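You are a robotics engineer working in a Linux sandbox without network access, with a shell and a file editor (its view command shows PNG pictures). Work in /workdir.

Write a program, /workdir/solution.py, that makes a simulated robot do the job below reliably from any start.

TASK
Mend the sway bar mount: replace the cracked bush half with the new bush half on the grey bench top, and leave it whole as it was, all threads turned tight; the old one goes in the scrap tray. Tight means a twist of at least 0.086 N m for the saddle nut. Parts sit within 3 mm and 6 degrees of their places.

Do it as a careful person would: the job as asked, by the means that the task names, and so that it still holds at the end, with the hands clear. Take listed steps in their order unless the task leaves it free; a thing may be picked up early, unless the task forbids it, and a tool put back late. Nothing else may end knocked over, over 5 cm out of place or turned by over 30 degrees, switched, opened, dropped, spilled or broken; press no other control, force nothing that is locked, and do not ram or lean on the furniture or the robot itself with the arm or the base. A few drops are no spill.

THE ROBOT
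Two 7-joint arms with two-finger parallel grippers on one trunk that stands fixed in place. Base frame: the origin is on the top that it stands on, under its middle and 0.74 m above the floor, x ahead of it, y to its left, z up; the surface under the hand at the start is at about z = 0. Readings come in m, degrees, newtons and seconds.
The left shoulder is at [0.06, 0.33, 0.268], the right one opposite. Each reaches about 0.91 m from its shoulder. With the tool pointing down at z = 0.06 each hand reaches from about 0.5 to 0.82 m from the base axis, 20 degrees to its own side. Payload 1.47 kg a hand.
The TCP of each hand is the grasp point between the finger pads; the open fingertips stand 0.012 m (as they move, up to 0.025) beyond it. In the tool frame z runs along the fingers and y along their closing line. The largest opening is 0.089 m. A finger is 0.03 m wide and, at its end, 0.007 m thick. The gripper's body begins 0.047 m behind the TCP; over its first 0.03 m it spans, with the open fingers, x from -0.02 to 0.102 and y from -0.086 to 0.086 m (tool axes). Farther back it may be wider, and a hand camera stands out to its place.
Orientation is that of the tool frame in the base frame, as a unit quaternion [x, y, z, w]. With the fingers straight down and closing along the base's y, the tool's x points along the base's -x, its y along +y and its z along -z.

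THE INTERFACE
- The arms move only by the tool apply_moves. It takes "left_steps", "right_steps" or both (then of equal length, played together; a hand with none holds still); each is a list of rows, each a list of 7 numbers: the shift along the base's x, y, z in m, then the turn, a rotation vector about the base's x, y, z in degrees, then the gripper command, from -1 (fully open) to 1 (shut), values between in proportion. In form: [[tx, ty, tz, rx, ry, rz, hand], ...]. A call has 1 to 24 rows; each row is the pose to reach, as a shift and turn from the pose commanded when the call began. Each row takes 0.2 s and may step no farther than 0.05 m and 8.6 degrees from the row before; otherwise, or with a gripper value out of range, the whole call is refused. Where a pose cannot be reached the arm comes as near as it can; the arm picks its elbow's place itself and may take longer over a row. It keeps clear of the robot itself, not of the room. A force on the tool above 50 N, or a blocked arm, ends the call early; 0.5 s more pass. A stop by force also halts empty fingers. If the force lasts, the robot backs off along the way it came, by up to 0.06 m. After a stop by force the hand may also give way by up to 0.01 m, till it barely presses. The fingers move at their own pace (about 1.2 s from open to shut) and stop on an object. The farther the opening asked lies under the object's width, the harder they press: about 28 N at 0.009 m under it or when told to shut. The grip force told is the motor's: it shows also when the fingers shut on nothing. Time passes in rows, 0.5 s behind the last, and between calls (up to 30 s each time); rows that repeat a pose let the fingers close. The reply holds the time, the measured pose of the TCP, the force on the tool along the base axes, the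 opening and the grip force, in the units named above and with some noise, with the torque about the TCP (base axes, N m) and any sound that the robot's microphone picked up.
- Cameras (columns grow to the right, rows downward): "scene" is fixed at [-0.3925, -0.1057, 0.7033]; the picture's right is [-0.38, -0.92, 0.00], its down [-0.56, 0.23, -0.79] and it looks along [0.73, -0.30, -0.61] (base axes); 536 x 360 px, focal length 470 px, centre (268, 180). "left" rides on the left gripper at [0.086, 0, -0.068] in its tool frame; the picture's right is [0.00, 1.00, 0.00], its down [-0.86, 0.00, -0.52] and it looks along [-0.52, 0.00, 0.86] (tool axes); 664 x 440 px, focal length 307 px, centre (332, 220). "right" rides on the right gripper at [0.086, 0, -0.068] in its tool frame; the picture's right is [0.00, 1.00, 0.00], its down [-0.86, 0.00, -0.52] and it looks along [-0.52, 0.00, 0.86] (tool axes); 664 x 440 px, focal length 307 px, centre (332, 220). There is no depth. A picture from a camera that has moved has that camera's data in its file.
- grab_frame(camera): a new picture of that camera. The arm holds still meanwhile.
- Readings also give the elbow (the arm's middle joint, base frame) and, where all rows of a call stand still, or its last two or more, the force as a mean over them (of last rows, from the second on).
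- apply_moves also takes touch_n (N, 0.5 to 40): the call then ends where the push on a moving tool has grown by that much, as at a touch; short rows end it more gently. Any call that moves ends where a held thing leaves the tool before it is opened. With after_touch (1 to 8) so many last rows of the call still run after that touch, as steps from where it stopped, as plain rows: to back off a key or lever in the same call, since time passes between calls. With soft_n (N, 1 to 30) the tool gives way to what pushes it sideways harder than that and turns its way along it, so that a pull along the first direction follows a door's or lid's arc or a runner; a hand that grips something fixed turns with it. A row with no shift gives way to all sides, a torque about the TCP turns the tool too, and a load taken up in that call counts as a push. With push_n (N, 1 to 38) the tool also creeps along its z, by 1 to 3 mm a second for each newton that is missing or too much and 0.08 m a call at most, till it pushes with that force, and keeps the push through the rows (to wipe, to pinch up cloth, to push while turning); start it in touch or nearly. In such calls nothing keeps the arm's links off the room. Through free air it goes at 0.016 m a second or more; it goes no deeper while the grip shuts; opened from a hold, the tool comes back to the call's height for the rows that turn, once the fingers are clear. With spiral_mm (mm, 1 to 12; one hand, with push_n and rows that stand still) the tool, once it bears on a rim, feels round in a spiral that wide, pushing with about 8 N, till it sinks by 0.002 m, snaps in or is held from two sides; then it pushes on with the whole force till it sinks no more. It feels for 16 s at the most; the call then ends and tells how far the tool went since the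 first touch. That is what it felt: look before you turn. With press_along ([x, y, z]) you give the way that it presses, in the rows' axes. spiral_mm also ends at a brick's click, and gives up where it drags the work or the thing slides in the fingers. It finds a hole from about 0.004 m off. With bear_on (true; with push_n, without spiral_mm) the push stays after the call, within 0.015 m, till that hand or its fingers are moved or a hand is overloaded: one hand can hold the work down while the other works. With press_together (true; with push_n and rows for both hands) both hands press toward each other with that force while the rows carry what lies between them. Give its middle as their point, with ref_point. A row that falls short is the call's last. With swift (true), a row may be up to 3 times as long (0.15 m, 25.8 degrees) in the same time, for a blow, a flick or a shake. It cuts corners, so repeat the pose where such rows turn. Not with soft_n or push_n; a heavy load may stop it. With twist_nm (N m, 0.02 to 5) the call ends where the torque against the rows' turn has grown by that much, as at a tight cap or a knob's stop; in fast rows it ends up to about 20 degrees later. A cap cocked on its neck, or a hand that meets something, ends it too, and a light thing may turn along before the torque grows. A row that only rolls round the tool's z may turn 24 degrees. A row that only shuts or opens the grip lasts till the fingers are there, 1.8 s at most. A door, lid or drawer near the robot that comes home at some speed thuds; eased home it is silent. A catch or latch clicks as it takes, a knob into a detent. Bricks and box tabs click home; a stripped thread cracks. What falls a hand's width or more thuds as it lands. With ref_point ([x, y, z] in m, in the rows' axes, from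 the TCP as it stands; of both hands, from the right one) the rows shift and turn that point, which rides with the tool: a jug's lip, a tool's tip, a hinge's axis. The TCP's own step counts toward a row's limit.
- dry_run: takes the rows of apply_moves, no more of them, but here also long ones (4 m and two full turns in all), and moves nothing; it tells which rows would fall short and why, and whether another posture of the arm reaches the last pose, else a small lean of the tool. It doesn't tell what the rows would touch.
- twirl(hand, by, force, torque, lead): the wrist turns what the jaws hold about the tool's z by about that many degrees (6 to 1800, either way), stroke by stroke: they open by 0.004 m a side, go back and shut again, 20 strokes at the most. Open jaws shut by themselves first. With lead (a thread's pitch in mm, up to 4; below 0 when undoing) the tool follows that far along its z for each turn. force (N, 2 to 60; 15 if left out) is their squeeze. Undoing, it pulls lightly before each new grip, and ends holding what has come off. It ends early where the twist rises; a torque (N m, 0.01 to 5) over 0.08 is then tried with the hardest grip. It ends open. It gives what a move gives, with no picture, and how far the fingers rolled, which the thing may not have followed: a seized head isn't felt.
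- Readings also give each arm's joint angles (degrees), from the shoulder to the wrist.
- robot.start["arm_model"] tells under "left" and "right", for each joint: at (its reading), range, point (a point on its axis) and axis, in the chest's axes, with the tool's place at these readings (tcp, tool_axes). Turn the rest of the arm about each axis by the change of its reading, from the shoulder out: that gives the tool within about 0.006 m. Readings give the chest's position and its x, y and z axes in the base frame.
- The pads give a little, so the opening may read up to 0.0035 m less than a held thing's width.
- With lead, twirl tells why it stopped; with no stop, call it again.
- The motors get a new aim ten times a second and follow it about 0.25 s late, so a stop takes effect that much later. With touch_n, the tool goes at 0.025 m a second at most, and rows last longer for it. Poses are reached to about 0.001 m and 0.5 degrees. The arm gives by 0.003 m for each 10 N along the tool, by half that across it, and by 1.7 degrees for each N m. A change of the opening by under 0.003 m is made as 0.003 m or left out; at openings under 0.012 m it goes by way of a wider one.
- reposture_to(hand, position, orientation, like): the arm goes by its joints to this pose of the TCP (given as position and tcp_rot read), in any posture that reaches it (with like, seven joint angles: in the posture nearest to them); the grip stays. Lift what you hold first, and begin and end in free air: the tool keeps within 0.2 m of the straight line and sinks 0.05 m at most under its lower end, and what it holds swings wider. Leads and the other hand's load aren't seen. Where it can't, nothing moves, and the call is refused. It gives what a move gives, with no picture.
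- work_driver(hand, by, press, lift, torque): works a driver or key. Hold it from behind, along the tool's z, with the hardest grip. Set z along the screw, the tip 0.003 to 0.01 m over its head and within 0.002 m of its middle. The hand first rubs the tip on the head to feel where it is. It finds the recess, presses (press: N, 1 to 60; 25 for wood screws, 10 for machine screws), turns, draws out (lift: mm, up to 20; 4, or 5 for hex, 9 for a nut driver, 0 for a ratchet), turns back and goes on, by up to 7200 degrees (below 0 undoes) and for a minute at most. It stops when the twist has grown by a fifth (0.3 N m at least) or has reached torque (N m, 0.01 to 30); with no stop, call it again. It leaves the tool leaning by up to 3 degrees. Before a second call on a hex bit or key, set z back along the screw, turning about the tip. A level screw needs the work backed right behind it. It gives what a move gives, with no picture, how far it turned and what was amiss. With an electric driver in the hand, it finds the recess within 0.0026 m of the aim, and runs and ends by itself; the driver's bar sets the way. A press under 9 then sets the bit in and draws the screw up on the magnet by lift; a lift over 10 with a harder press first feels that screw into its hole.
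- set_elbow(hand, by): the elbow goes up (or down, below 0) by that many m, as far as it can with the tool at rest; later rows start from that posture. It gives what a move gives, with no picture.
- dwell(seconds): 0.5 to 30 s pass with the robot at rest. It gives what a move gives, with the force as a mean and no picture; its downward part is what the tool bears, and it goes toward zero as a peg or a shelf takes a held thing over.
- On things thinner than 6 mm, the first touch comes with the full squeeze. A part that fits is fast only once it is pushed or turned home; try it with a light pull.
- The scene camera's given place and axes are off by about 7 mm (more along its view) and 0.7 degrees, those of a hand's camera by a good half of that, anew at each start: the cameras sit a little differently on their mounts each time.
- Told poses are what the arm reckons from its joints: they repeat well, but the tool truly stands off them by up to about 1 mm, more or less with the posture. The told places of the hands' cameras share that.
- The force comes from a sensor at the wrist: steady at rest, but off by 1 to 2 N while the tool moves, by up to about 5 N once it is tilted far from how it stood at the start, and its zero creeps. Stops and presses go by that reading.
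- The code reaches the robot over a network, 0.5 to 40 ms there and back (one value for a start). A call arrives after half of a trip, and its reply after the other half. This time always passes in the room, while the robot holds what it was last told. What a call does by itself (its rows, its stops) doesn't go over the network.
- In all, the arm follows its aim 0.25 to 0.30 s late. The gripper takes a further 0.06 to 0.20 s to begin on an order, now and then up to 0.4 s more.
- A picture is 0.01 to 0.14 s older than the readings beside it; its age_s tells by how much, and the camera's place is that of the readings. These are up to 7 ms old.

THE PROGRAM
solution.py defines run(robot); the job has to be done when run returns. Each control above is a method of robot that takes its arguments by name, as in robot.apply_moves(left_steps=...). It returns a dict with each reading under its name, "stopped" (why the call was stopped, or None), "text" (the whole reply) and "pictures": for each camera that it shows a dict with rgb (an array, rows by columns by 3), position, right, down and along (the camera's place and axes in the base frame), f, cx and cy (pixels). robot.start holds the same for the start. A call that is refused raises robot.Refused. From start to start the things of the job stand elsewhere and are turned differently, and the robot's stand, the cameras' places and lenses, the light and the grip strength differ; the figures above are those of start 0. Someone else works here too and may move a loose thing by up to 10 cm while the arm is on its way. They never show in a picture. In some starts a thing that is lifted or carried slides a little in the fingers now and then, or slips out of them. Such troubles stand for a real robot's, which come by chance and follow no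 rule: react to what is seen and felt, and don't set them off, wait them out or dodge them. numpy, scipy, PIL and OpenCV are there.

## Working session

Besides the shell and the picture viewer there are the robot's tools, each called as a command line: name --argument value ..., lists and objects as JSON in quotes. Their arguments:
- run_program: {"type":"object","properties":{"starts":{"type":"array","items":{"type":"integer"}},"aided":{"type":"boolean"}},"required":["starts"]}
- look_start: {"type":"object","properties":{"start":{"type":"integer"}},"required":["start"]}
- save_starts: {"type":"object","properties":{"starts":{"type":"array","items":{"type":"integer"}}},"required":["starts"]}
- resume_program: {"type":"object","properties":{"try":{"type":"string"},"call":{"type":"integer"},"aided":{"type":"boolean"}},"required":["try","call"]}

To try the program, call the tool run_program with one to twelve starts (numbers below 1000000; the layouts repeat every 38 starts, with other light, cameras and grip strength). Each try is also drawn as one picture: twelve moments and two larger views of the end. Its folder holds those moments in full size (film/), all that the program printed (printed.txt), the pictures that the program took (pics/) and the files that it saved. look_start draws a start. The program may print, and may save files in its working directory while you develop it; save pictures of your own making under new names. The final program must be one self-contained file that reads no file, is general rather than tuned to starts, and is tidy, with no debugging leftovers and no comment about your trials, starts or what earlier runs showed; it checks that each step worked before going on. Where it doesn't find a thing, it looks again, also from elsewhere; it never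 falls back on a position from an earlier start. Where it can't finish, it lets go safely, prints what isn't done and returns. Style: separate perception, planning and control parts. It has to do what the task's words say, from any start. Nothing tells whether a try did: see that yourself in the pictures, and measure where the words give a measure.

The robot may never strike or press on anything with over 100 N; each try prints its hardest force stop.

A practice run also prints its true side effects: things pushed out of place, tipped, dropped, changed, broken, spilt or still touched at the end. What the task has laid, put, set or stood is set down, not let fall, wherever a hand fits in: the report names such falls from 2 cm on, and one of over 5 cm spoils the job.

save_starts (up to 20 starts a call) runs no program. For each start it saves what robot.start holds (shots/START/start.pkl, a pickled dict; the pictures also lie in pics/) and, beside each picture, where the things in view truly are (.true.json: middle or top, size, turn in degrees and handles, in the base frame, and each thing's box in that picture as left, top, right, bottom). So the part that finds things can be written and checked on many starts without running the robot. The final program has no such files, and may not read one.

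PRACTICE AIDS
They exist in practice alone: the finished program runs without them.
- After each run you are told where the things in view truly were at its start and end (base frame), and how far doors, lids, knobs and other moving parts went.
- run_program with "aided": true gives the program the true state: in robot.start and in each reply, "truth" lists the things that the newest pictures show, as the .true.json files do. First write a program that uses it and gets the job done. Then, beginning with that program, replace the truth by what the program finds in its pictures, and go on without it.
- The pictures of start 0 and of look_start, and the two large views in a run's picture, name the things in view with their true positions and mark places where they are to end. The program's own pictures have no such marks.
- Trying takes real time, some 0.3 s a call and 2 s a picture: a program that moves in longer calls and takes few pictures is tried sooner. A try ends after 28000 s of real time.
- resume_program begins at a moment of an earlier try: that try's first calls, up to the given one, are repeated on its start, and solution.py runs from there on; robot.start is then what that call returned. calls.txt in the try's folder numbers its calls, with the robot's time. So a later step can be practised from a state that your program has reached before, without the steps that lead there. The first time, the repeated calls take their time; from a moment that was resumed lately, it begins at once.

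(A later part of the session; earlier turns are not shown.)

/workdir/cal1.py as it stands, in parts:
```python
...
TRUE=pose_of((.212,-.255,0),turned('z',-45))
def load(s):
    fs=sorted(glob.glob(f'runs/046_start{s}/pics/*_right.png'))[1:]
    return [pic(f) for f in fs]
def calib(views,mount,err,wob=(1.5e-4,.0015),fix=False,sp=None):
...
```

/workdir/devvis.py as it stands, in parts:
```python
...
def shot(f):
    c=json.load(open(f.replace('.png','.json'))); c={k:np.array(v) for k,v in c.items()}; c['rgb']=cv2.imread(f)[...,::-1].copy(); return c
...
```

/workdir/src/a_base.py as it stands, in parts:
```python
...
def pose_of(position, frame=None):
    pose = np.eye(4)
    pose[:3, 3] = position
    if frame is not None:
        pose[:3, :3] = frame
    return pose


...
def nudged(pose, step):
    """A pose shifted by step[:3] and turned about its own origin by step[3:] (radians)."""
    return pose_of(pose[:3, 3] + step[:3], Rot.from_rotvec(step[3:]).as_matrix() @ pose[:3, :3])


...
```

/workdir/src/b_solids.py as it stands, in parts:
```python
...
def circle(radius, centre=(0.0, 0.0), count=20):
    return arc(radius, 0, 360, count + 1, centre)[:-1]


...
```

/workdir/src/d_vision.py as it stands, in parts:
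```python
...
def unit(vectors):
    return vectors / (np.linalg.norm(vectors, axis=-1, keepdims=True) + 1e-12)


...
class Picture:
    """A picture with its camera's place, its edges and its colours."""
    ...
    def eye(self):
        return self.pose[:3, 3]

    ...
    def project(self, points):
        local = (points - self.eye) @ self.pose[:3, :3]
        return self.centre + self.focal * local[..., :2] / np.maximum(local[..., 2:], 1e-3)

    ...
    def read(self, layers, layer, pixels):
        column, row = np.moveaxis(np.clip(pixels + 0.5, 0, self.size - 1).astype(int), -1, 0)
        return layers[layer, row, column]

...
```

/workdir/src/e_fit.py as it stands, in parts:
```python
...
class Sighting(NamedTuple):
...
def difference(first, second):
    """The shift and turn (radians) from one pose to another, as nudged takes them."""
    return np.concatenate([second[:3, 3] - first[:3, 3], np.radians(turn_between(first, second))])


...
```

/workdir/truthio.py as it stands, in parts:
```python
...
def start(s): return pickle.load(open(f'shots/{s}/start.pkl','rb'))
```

```bash
cd /workdir && cat > cal2.py <<'E'
exec(open('/workdir/cal1.py').read().split("if __name__")[0])
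class V: pass
def views_of(s):
    out,err=pickle.load(open(f'/tmp/cal{s}.pkl','rb')); vs={}
    for k,(told,pose,seen) in out.items():
        p=V(); p.told,p.pose=told,pose; vs[k]=(p,Sighting(*seen))
    return vs,err
if __name__=='__main__':
  for name,sel in (('close',range(3,8)),('survey+close',range(8)),('all',range(14)),('survey',range(3))):
    for wob in ((1.5e-4,.0015),(4e-4,.002)):
        print(name,wob)
        for s in (7,8,9,11,2,14,16,18):
            vs,err=views_of(s)
            m,e=calib([vs[k] for k in sel if k in vs],TRUE,np.eye(4),wob)
            res=np.array([difference(m,p.told@e@np.linalg.inv(p.pose)@seen.pose) for p,seen in vs.values()])*1000
            print('  ',s,(1000*difference(TRUE,m))[[0,1,5]].round(1),(1000*difference(np.eye(4),e)).round(1),'rms',np.sqrt((res[3:]**2).mean(0)).round(1))
E
python3 cal2.py
```

```text
close (0.00015, 0.0015)
   7 [ -3.5  -1.2 -16.3] [ 1.2  0.7  0.2 -5.2  1.  14.5] rms [0.9 1.2 0.3 2.9 5.8 1.2]
   8 [-0.   0.8 -0.6] [-1.7 -8.9  9.6 15.2  2.2 13.5] rms [0.3 0.2 0.3 2.8 3.  1. ]
   9 [  0.3   0.9 -10.9] [ 0.2  6.4  1.5 -1.   5.3 13.2] rms [0.5 0.3 0.3 3.9 4.2 1.1]
   11 [ 1.3  0.1 -1.9] [ 3.  -3.   9.2  6.2  0.9  0.9] rms [0.4 0.3 0.3 4.2 4.2 1.5]
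   2 [ 0.4  0.5 -5.9] [-0.5 -2.4  9.1  8.3 -4.4  3.8] rms [0.2 0.3 0.2 3.2 1.7 1.1]
   14 [ 0.   0.4 -8.2] [ 0.5 -3.1  2.2  5.  -8.9  4.3] rms [0.3 0.4 0.2 3.6 2.7 1.1]
   16 [ 0.4  0.7 -7.9] [ 2.4 -1.3  3.5 -0.8  2.7  6. ] rms [0.4 0.2 0.2 3.5 3.4 1.3]
   18 [ -0.4  -0.2 -10.4] [ 0.2 -0.8  1.1 -4.6 -5.4  4.8] rms [0.4 0.4 0.1 2.9 3.5 1.1]
close (0.0004, 0.002)
   7 [-3.5 -1.3 -9.8] [ 0.8  1.1  0.4 -3.4  4.2  8.8] rms [0.8 1.  0.3 3.1 5.5 1.2]
   8 [-0.1  0.7  0.5] [-1.8 -8.8  9.7 15.6  3.  12.6] rms [0.3 0.2 0.2 2.9 2.9 1. ]
   9 [ 0.3  0.8 -8.7] [ 0.   6.6  1.6  0.1  6.6 11.3] rms [0.4 0.3 0.3 3.8 4.  1.1]
   11 [ 1.3  0.1 -2.8] [ 3.  -3.   9.3  6.6  0.5  1.8] rms [0.4 0.3 0.3 4.2 4.2 1.5]
   2 [ 0.5  0.5 -7. ] [-0.5 -2.5  9.1  8.1 -4.7  5. ] rms [0.3 0.3 0.2 3.1 1.8 1.1]
   14 [ 0.   0.4 -6.5] [ 0.4 -2.9  2.3  5.8 -8.2  2.7] rms [0.3 0.4 0.2 3.5 2.7 1.1]
   16 [ 0.4  0.7 -7.5] [ 2.2 -1.4  3.5 -1.3  3.5  5.8] rms [0.4 0.2 0.2 3.6 3.4 1.3]
   18 [-0.4 -0.3 -8.6] [ 0.1 -0.6  1.2 -3.4 -4.4  3.2] rms [0.3 0.3 0.2 2.9 3.4 1.1]
survey+close (0.00015, 0.0015)
   7 [-3.5 -0.5  7.9] [ -1.1  -1.9  -0.1 -20.   12.6  -7.9] rms [1.  0.7 0.7 7.7 9.5 1.3]
   8 [-0.2  0.8 -0.7] [-2.  -9.3  9.6 12.6  4.  13.9] rms [0.3 0.2 0.3 3.5 3.3 1.3]
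   9 [ 0.3  0.9 -5.1] [ 0.2  6.1  1.4 -2.6  6.1  6.5] rms [0.3 0.3 0.3 4.2 4.  1.2]
   11 [ 1.2 -0.2 -4.1] [ 3.6 -2.8  9.3  8.2 -1.6  2.1] rms [0.4 0.3 0.4 3.9 4.2 1.5]
   2 [ 0.3  0.5 -1.9] [-0.8 -2.6  9.1  7.  -2.4  0.1] rms [0.1 0.3 0.2 3.6 1.8 1. ]
   14 [-0.   0.4 -1.2] [-0.  -3.1  2.2  4.9 -5.5 -1.9] rms [0.2 0.4 0.2 3.9 2.6 1. ]
   16 [ 0.3  0.6 -1.9] [ 2.4 -1.4  3.5 -1.4  3.8 -0.1] rms [0.3 0.3 0.2 3.8 3.4 1.3]
   18 [-0.4 -0.1 -1.2] [-0.8 -1.1  1.1 -5.7  0.  -3. ] rms [0.3 0.3 0.1 3.6 3.3 1.1]
survey+close (0.0004, 0.002)
   7 [-2.7  0.4  7.3] [ -2.1  -0.6   0.1 -15.2  13.4  -7. ] rms [1.6 0.9 0.6 5.8 8.8 1.5]
   8 [-0.2  0.9 -0.3] [-2.  -9.1  9.6 13.2  3.6 13.3] rms [0.3 0.2 0.3 3.3 3.1 1.3]
   9 [ 0.4  0.8 -5.8] [-0.   6.1  1.4 -2.2  7.3  7.5] rms [0.4 0.4 0.3 4.1 4.  1.4]
   11 [ 1.1 -0.4 -4.6] [ 3.6 -3.   9.2  7.3 -0.7  3. ] rms [0.5 0.3 0.4 4.  4.2 1.5]
   2 [ 0.3  0.4 -2.2] [-0.9 -2.6  9.   7.1 -1.8  0.5] rms [0.1 0.3 0.2 3.6 1.7 1.1]
   14 [-0.   0.4 -1.3] [-0.1 -3.   2.2  5.1 -5.1 -1.6] rms [0.2 0.4 0.2 3.9 2.6 1. ]
   16 [ 0.3  0.5 -2.8] [ 2.2 -1.5  3.5 -1.6  5.2  1.2] rms [0.3 0.3 0.2 3.8 3.3 1.3]
   18 [-0.3 -0.  -1.2] [-1.  -0.9  1.1 -5.1  0.3 -3. ] rms [0.3 0.3 0.1 3.7 3.3 1.2]
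all (0.00015, 0.0015)
   7 [-3.8 -0.4  9.7] [ -1.2  -1.4  -0.1 -17.2  13.8  -8.9] rms [0.9 0.8 0.6 6.3 6.8 1.2]
   8 [-0.3  0.8 -0.3] [-1.9 -9.2  9.6 12.8  3.4 13.7] rms [0.3 0.2 0.3 3.4 3.1 1.1]
   9 [ 0.2  1.  -4.8] [ 0.3  6.2  1.4 -2.2  5.7  6.1] rms [0.3 0.3 0.3 4.  4.  1.1]
   11 [ 1.2 -0.1 -3.8] [ 3.6 -2.9  9.2  8.  -1.7  1.4] rms [0.4 0.3 0.3 3.9 4.2 1.5]
   2 [ 0.3  0.5 -1.9] [-0.7 -2.6  9.   7.1 -2.6 -0.2] rms [0.1 0.3 0.2 3.6 1.8 1.1]
   14 [ 0.1  0.5 -1.3] [ 0.  -3.   2.1  5.3 -5.7 -2.1] rms [0.2 0.4 0.2 3.8 2.6 1. ]
   16 [ 0.3  0.7 -1.5] [ 2.3 -1.4  3.5 -1.3  3.9 -0.5] rms [0.3 0.3 0.2 3.8 3.4 1.3]
   18 [-0.5 -0.1 -0.9] [-0.9 -0.9  1.1 -5.4 -0.1 -3.3] rms [0.3 0.3 0.1 3.5 3.3 1.1]
all (0.0004, 0.002)
   7 [-3.3  0.1  8.8] [ -1.6  -0.6   0.1 -14.   12.9  -8.4] rms [1.1 0.8 0.6 5.2 6.2 1.2]
   8 [-0.3  0.9  0.2] [-1.8 -9.1  9.6 13.4  2.9 12.8] rms [0.3 0.2 0.3 3.1 3.  1. ]
   9 [ 0.2  1.  -5.2] [ 0.1  6.3  1.4 -1.8  6.5  6.8] rms [0.3 0.3 0.3 3.9 3.9 1.2]
   11 [ 1.1 -0.3 -4.1] [ 3.6 -3.   9.1  7.5 -1.2  1.9] rms [0.4 0.3 0.3 3.9 4.2 1.5]
   2 [ 0.4  0.5 -2.1] [-0.9 -2.6  9.   7.3 -2.1  0.2] rms [0.1 0.3 0.2 3.6 1.7 1.1]
   14 [ 0.1  0.5 -1.3] [-0.1 -3.   2.1  5.5 -5.5 -2. ] rms [0.2 0.4 0.2 3.8 2.6 1. ]
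   16 [ 0.3  0.6 -2. ] [ 2.1 -1.5  3.5 -1.4  4.9  0.4] rms [0.3 0.3 0.2 3.8 3.3 1.3]
   18 [-0.4  0.  -0.6] [-0.9 -0.7  1.2 -4.9 -0.2 -3.8] rms [0.3 0.3 0.1 3.5 3.2 1.1]
survey (0.00015, 0.0015)
   7 [ 1.3  1.4 -4.3] [-0.6  1.3 -1.  -8.  14.   2.6] rms [ 5.7  3.   1.8  7.4 11.9  5. ]
   8 [-0.9  2.2  3.8] [-4.5 -7.5  8.1 16.9  4.   7.4] rms [2.1 1.  1.9 3.4 3.8 2.2]
   9 [ 0.4  0.6 -4.1] [-1.8  6.1  1.3 -2.3  9.6  3.5] rms [0.7 1.5 0.4 4.8 3.9 3.8]
   11 [ 0.3 -0.3 -0.3] [ 1.8 -2.8  7.5  8.6  0.1 -2.8] rms [2.4 1.3 1.5 4.3 6.4 1.9]
   2 [ 0.3 -0.1 -4.9] [-1.1 -1.4  8.4  9.4 -0.1  1.5] rms [0.3 0.7 1.  5.  2.7 3.2]
   14 [ 0.2  0.1 -2.9] [ 0.1 -2.1  1.6  7.4 -4.7 -0.7] rms [0.4 0.4 0.8 4.8 3.7 1.5]
   16 [-0.2 -0.1 -0.6] [ 1.6 -0.1  3.1  0.5  5.7 -1.9] rms [0.4 1.4 0.9 4.2 4.3 1.7]
   18 [ 0.5 -0.5 -5.7] [-0.3  0.6  0.5 -1.4  1.7  0.8] rms [1.6 0.7 1.1 7.8 4.1 2.7]
survey (0.0004, 0.002)
   7 [ 1.3  1.4 -4.3] [-0.6  1.4 -1.  -7.9 14.   2.4] rms [ 5.6  2.9  1.9  7.4 11.7  5.1]
   8 [-0.9  2.1  3.5] [-4.7 -7.2  8.  17.4  4.9  7.7] rms [2.1 1.1 2.1 3.6 3.6 2.8]
   9 [ 0.4  0.6 -4.1] [-1.7  6.   1.3 -2.5  9.4  3.6] rms [0.7 1.4 0.3 4.9 3.9 3.8]
   11 [ 0.3 -0.3 -1. ] [ 1.6 -2.6  7.4  9.   0.9 -2.3] rms [2.4 1.3 1.6 4.6 6.2 2.3]
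   2 [ 0.3 -0.1 -5.1] [-1.2 -1.4  8.4  9.4  0.1  1.7] rms [0.3 0.7 1.  5.1 2.6 3.4]
   14 [ 0.2 -0.1 -3.6] [-0.2 -2.   1.6  7.4 -3.5 -0.1] rms [0.5 0.5 0.9 5.3 3.6 2.1]
   16 [-0.2 -0.  -0.9] [ 1.5 -0.2  3.2  0.2  6.  -1.6] rms [0.5 1.3 0.8 4.2 4.1 1.9]
   18 [ 0.5 -0.5 -5.9] [-0.4  0.7  0.4 -1.3  2.2  0.9] rms [1.6 0.6 1.1 8.  4.2 3. ]
```

```bash
cd /workdir && python3 - <<'E'
exec(open('cal2.py').read().split("if __name__")[0])
np.set_printoptions(suppress=True,linewidth=200)
for s in (7,8,9):
    st=pickle.load(open(f'shots/{s}/start.pkl','rb'))
    print(s,{k:v for k,v in st.items() if k in('chest position','chest axes','right_position','right_tcp_rot','right_joint angles')})
    print(st['arm_model']['right'])
a,_=views_of(7); b,_=views_of(8); c,_=views_of(18)
for k in a:
    print(k,(1000*difference(b[k][0].told,a[k][0].told)).round(1),(1000*difference(b[k][0].told,c[k][0].told)).round(1))
import json
for s in (7,8):
    print([json.load(open(f))['age_s'] for f in sorted(glob.glob(f'runs/046_start{s}/pics/*right.json'))])
E
```

```text
Traceback (most recent call last):
  File "<stdin>", line 1, in <module>
  File "<string>", line 1
    exec(open('/workdir/cal1.py').read().split("
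                                               ^
SyntaxError: unterminated string literal (detected at line 1)
```

```bash
cd /workdir && sed -i '/^if __name__/,$d' cal1.py && python3 - <<'E'
s=open('/workdir/cal2.py').read()
s="exec(open('/workdir/cal1.py').read())\n"+s.split('\n',1)[1].split("if __name__")[0]
open('/workdir/cal2.py','w').write(s)
E
python3 - <<'E'
exec(open('cal2.py').read())
np.set_printoptions(suppress=True,linewidth=200)
for s in (7,8,9):
    st=pickle.load(open(f'shots/{s}/start.pkl','rb'))
    print(s,{k:v for k,v in st.items() if k in('chest position','chest axes','right_position','right_tcp_rot','right_joint angles')})
    print(st['arm_model']['right'])
a,_=views_of(7); b,_=views_of(8); c,_=views_of(18)
for k in a:
    print(k,(1000*difference(b[k][0].told,a[k][0].told)).round(1),(1000*difference(b[k][0].told,c[k][0].told)).round(1))
import json
for s in (7,8):
    print([json.load(open(f))['age_s'] for f in sorted(glob.glob(f'runs/046_start{s}/pics/*right.json'))])
E
```

```text
7 {'right_position': [0.4136, -0.4897, 0.2817], 'right_tcp_rot': [0.004, 1.0, -0.001, 0.002], 'right_joint angles': [-70.4, -23.6, 39.3, 125.6, 15.4, 73.4, 142.4], 'chest position': [0.0001, 0.0001, 0.2679], 'chest axes': [[1.0, 0.0, 0.0], [0.0, 1.0, 0.0], [0.0, 0.0, 1.0]]}
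{'at': [-70.43, -23.65, 39.32, 125.63, 15.38, 73.38, 142.43], 'range': [[-175.0, 175.0], [-116.0, 118.0], [-175.0, 175.0], [-3.0, 181.0], [-175.0, 175.0], [-95.0, 178.0], [-175.0, 175.0]], 'point': [[0.06, -0.33, 0.0], [0.06, -0.33, 0.0], [0.0206, -0.2193, 0.2684], [0.0644, -0.2432, 0.2847], [0.3527, -0.4421, 0.26], [0.3527, -0.4421, 0.26], [0.413, -0.4892, 0.1634]], 'axis': [[0.0, 0.0, 1.0], [0.9422, 0.335, 0.0], [-0.1344, 0.3779, 0.916], [0.5345, 0.8061, -0.2541], [0.7565, -0.5904, -0.2815], [0.6153, 0.7883, 0.0004], [0.004, -0.0026, -1.0]], 'slides': [False, False, False, False, False, False, False], 'tcp': [0.4136, -0.4896, 0.0136], 'tool_axes': [[-1.0, 0.0071, -0.004], [0.0071, 1.0, -0.0026], [0.004, -0.0026, -1.0]]}
8 {'right_position': [0.3613, -0.5292, 0.3212], 'right_tcp_rot': [0.0, 1.0, 0.0, 0.0], 'right_joint angles': [-52.8, -24.0, 15.6, 124.0, 6.4, 79.2, 140.3], 'chest position': [-0.0001, -0.0, 0.2681], 'chest axes': [[1.0, -0.0002, 0.0], [0.0002, 1.0, 0.0], [0.0, 0.0, 1.0]]}
{'at': [-52.82, -23.98, 15.65, 124.01, 6.41, 79.23, 140.33], 'range': [[-175.0, 175.0], [-116.0, 118.0], [-175.0, 175.0], [-3.0, 181.0], [-175.0, 175.0], [-95.0, 178.0], [-175.0, 175.0]], 'point': [[0.06, -0.33, 0.0], [0.06, -0.33, 0.0], [-0.012, -0.2351, 0.2677], [0.0272, -0.2634, 0.2883], [0.3028, -0.4807, 0.3], [0.3028, -0.4807, 0.3], [0.3614, -0.5292, 0.203]], 'axis': [[0.0, 0.0, 1.0], [0.7967, 0.6043, 0.0], [-0.2456, 0.3238, 0.9137], [0.6183, 0.7783, -0.1096], [0.7563, -0.6271, -0.1867], [0.6383, 0.7698, 0.0], [0.0002, -0.0001, -1.0]], 'slides': [False, False, False, False, False, False, False], 'tcp': [0.3614, -0.5292, 0.0532], 'tool_axes': [[-1.0, -0.0001, -0.0002], [-0.0001, 1.0, -0.0001], [0.0002, -0.0001, -1.0]]}
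9 {'right_position': [0.3457, -0.4257, 0.333], 'right_tcp_rot': [0.002, 1.0, -0.001, 0.0], 'right_joint angles': [-52.1, -38.9, 23.3, 130.3, 14.3, 86.3, 145.7], 'chest position': [0.0002, -0.0002, 0.2679], 'chest axes': [[1.0, -0.0002, 0.0], [0.0002, 1.0, 0.0], [0.0, 0.0, 1.0]]}
{'at': [-52.12, -38.9, 23.32, 130.27, 14.34, 86.28, 145.72], 'range': [[-175.0, 175.0], [-116.0, 118.0], [-175.0, 175.0], [-3.0, 181.0], [-175.0, 175.0], [-95.0, 178.0], [-175.0, 175.0]], 'point': [[0.06, -0.33, 0.0], [0.06, -0.33, 0.0], [-0.053, -0.1848, 0.2281], [-0.0135, -0.2016, 0.2583], [0.283, -0.382, 0.3117], [0.283, -0.382, 0.3117], [0.3457, -0.4253, 0.2148]], 'axis': [[0.0, 0.0, 1.0], [0.7893, 0.614, 0.0], [-0.3856, 0.4957, 0.7782], [0.5357, 0.807, -0.2486], [0.8224, -0.5653, -0.063], [0.5664, 0.8241, -0.0015], [0.0007, -0.0023, -1.0]], 'slides': [False, False, False, False, False, False, False], 'tcp': [0.3458, -0.4256, 0.065], 'tool_axes': [[-1.0, 0.0038, -0.0007], [0.0038, 1.0, -0.0023], [0.0007, -0.0023, -1.0]]}
0 [ 0.4 -0.3 -0.6 -0.5 -2.2 -5.4] [ 0.9  0.7 -1.2 -6.3 -0.5 -3.4]
1 [ 2.  -0.9 -0.4 -0.7  4.   3.8] [ 1.3 -1.1 -0.6  0.4  3.4  2.8]
2 [ 0.6 -0.1 -0.1  2.4  2.4  5.7] [ 0.9  0.9  0.5 -8.  -0.3  1.7]
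3 [-0.5  1.9 -0.8 -5.9  4.5 -1.7] [ 0.9 -0.3 -1.   0.9  6.   0.1]
4 [-0.2 -0.1 -0.7  9.3  6.4 -1.8] [ 0.8 -0.5 -0.9  3.   5.9 -4.1]
5 [ 0.5  0.3  0.   1.5  2.  -4.3] [ 0.9 -0.2 -0.4 -5.   8.1 -6.8]
6 [-0.6  0.6 -0.1 -9.3 -2.1 -7.3] [  0.    0.4   0.2 -13.4  -5.1  -6.7]
7 [-0.1  1.9  1.1 -4.5  2.8  4.3] [ 0.7  0.7 -0.2 -9.6  4.4 -0.5]
8 [ 0.6  1.3 -0.2 -1.7  9.3 -3.2] [  0.7   0.4  -0.2 -10.3   6.6  -1. ]
9 [  0.2   1.3  -0.3 -12.4   8.2  -0.1] [ 0.8  0.7 -0.6 -8.1  4.8  5.5]
10 [  0.    0.7  -0.7 -10.7   6.   -7.5] [ 0.5 -0.5  0.2 -6.8 -1.4 -7.3]
11 [-1.1  0.6 -0.5  4.   8.4 -1.8] [-0.1  0.1  0.1 -4.5  7.2 -4.8]
12 [-0.6  1.4  0.6 -8.3 -0.6 -0.7] [ 0.4  0.2  0.  -7.9  5.6 -1.4]
13 [-0.7  1.3  0.3 -7.2 -0.7 -4.7] [ 0.9  0.3 -0.6 -7.4  6.1 -3.6]
[0.016, 0.018, 0.02, 0.019, 0.04, 0.019, 0.033, 0.046, 0.038, 0.028, 0.028, 0.041, 0.027, 0.022, 0.026]
[0.053, 0.044, 0.044, 0.046, 0.038, 0.032, 0.05, 0.034, 0.05, 0.045, 0.038, 0.031, 0.035, 0.055, 0.037]
```

```bash
cd /workdir && python3 - <<'E'
import cv2,numpy as np
ims=[cv2.imread(f'runs/046_start{s}/pics/{n}_right.png') for s,n in ((7,'028'),(8,'028'),(11,'028'),(18,'028'))]
cv2.imwrite('/tmp/a.png',np.vstack([np.hstack(ims[:2]),np.hstack(ims[2:])]))
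E
```

```text
(no output)
```

View /tmp/a.png

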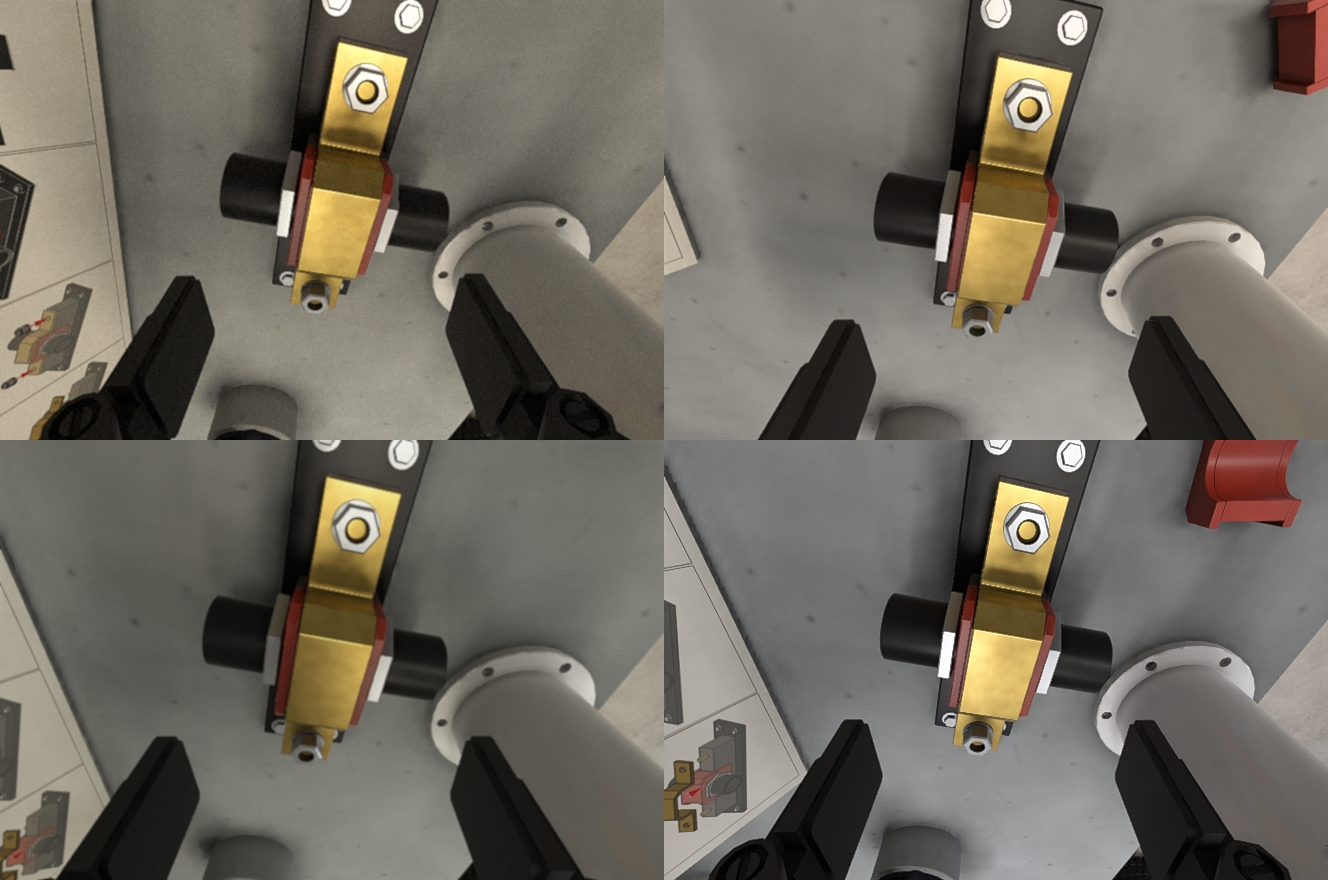

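```bash
cd /workdir && python3 - <<'E'
import cv2,numpy as np,glob
out=[]
for s in (18,14):
    st=np.stack([cv2.imread(f) for f in sorted(glob.glob(f'runs/046_start{s}/pics/*_right.png'))[1:]]).astype(float)
    m=np.median(st,0)
    g=(255*(m/255)**0.45).astype('u1')
    out.append(np.hstack([cv2.resize(g[260:440,40:240],None,fx=4,fy=4,interpolation=cv2.INTER_CUBIC),cv2.resize(g[260:440,430:630],None,fx=4,fy=4,interpolation=cv2.INTER_CUBIC)]))
cv2.imwrite('/tmp/a.png',np.vstack(out))
E
```

```text
(no output)
```

View /tmp/a.png

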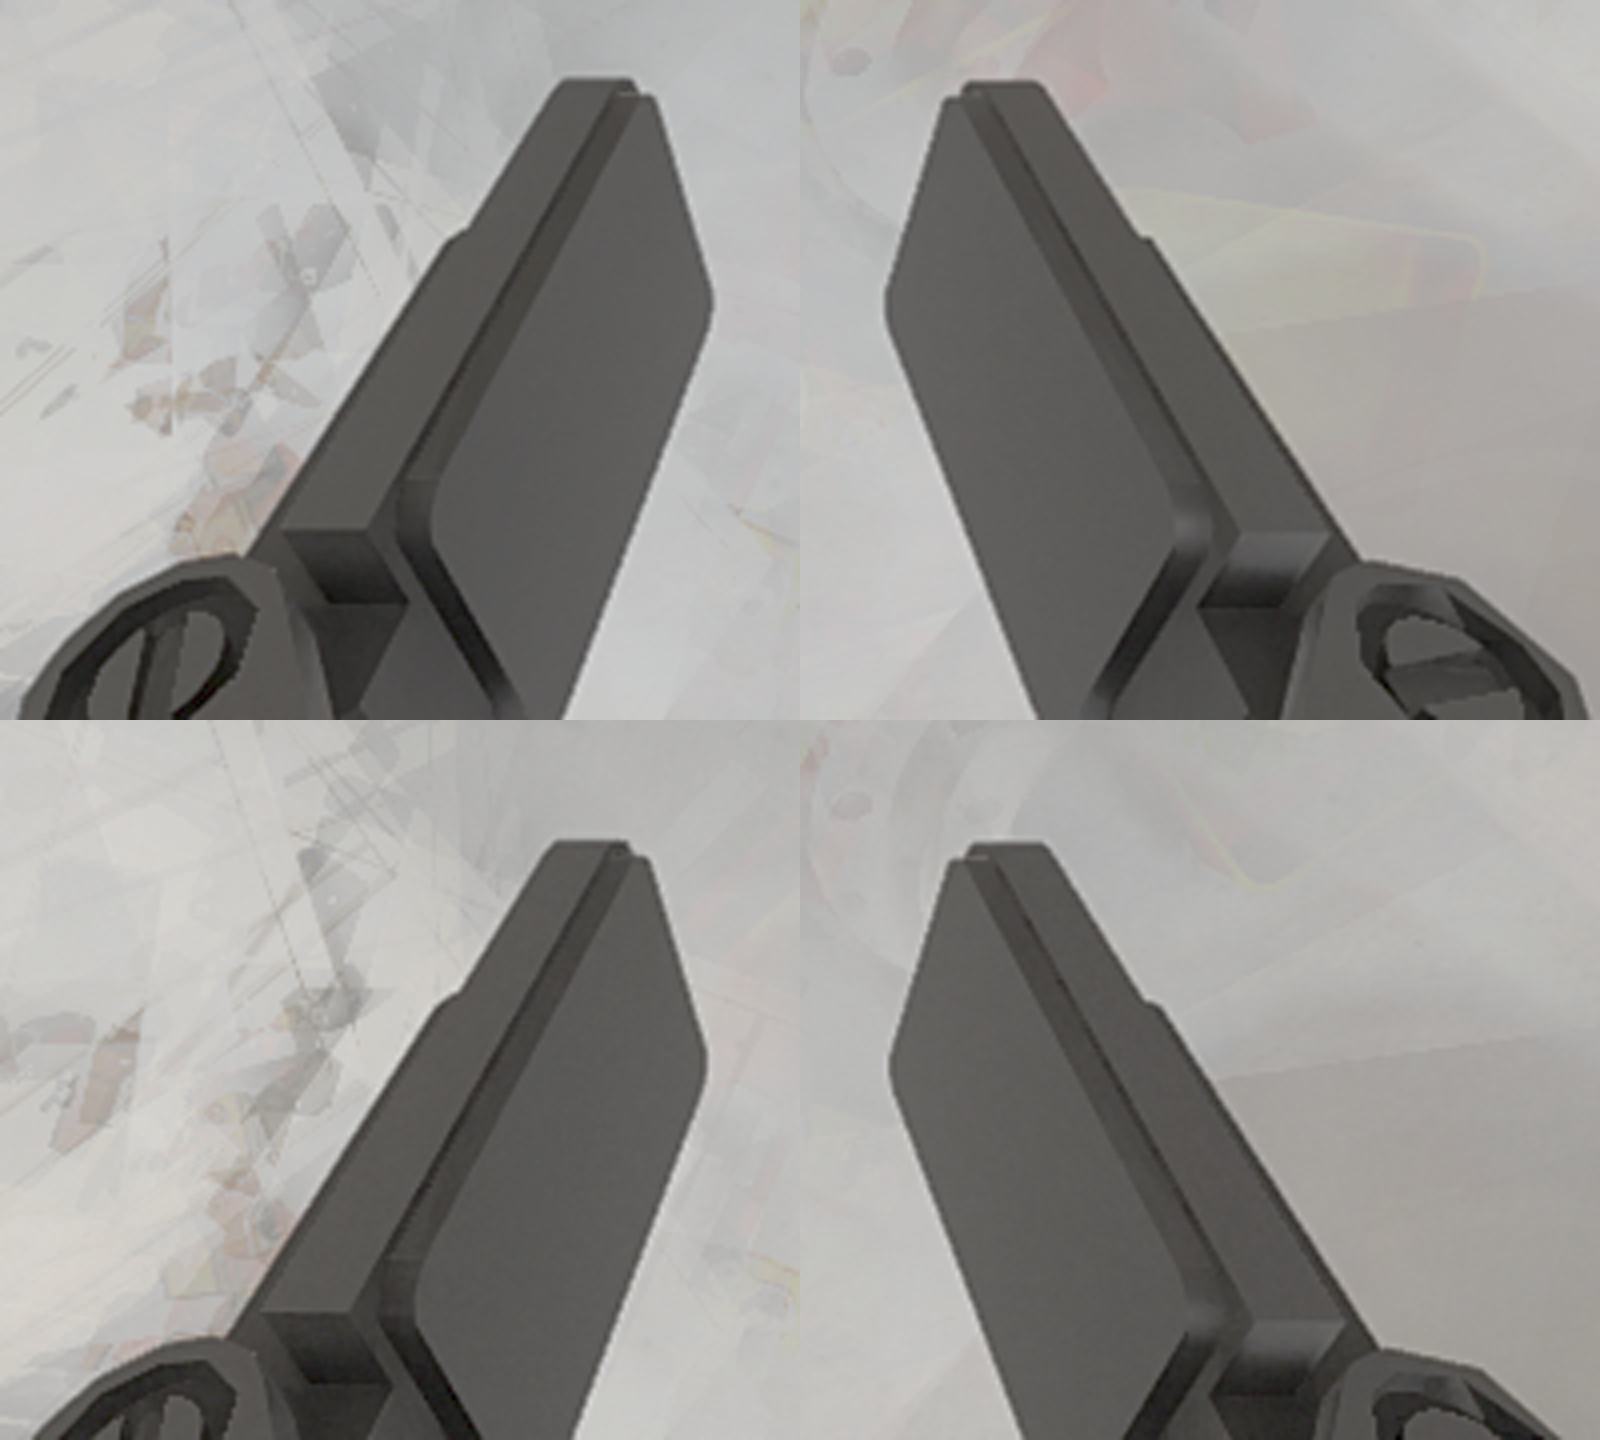

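```bash
cd /workdir && cat > cal3.py <<'E'
exec(open('/workdir/cal2.py').read())
np.set_printoptions(suppress=True,linewidth=200)
S=(7,8,9,11,2,14,16,18)
# tool->told camera mount, from a start's readings
ms=[]
for s in range(38):
    st=pickle.load(open(f'shots/{s}/start.pkl','rb')); sh=st['pictures']['right']
    told=pose_of(sh['position'],Rot.from_matrix(np.column_stack([sh['right'],sh['down'],sh['along']])).as_matrix())
    ms.append(np.linalg.inv(pose_of(st['right_position'],Rot.from_quat(st['right_tcp_rot']).as_matrix()))@told)
D=np.array([difference(CAM,m) for m in ms]); CAM0=nudged(CAM,D.mean(0))
def median_pic(s):
    fs=sorted(glob.glob(f'runs/046_start{s}/pics/*_right.png'))[1:]
    sh=shot(fs[0]); sh['rgb']=np.median(np.stack([shot(f)['rgb'] for f in fs]),0).astype('u1')
    p=Picture(sh); p.told=p.pose=CAM0.copy(); return p
def lines(q):
    xp,zp,zt,y1,y2=q; Y0=.0444; out=[]
    for sd in (-1,1):
        for a,b in (((-xp,Y0,zp-.004),(-xp,Y0,-.022)),((.012,Y0,zp),(-.011,Y0,zp)),((.015,.0475,zt),(.015,.0505,zt)),((.015,y1,.01),(.015,y1,-.002)),((.015,y2,-.009),(.015,y2,-.022))):
            a,b=np.array(a)*[1,sd,1],np.array(b)*[1,sd,1]; n=max(4,int(np.linalg.norm(b-a)/.001))
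            out.append((np.linspace(a,b,n),np.tile(unit(b-a),(n,1))))
    return out
if __name__=='__main__':
    print('mount',1000*D.mean(0),1000*D.std(0),CAM0)
    q=(.0145,.012,.0125,.0515,.0525); ims=[]
    for s in (18,8,7):
        vs,_=views_of(s); m,e=calib(list(vs.values()),TRUE,np.eye(4),(4e-4,.002)); p=median_pic(s); p.pose=CAM0@e
        im=cv2.resize((255*(p.rgb/255)**.5).astype('u1'),None,fx=4,fy=4,interpolation=cv2.INTER_CUBIC)
        for pts,w in lines(q):
            for u,v in (p.project(pts)+.5)*4-.5: cv2.circle(im,(int(u),int(v)),2,(0,255,0),-1)
        ims.append(np.hstack([im[1040:,400:960],im[1040:,1720:2280]]))
    cv2.imwrite('/tmp/a.png',np.hstack([np.vstack(ims[:2]),np.vstack(ims[2:]*2)])[...,::-1])
E
python3 cal3.py
```

```text
mount [-0.51777932 -0.25355962 -0.36964185 -0.22136193 -2.24245184  0.01054088] [0.41327529 0.18644898 0.3311869  1.07624028 0.90211894 0.97799395] [[-0.00001029 -0.85598252 -0.51700476  0.08598222]
 [ 0.99999998 -0.00012326  0.00018417 -0.00025356]
 [-0.00022137 -0.51700475  0.8559825  -0.06836964]
 [ 0.          0.          0.          1.        ]]
```

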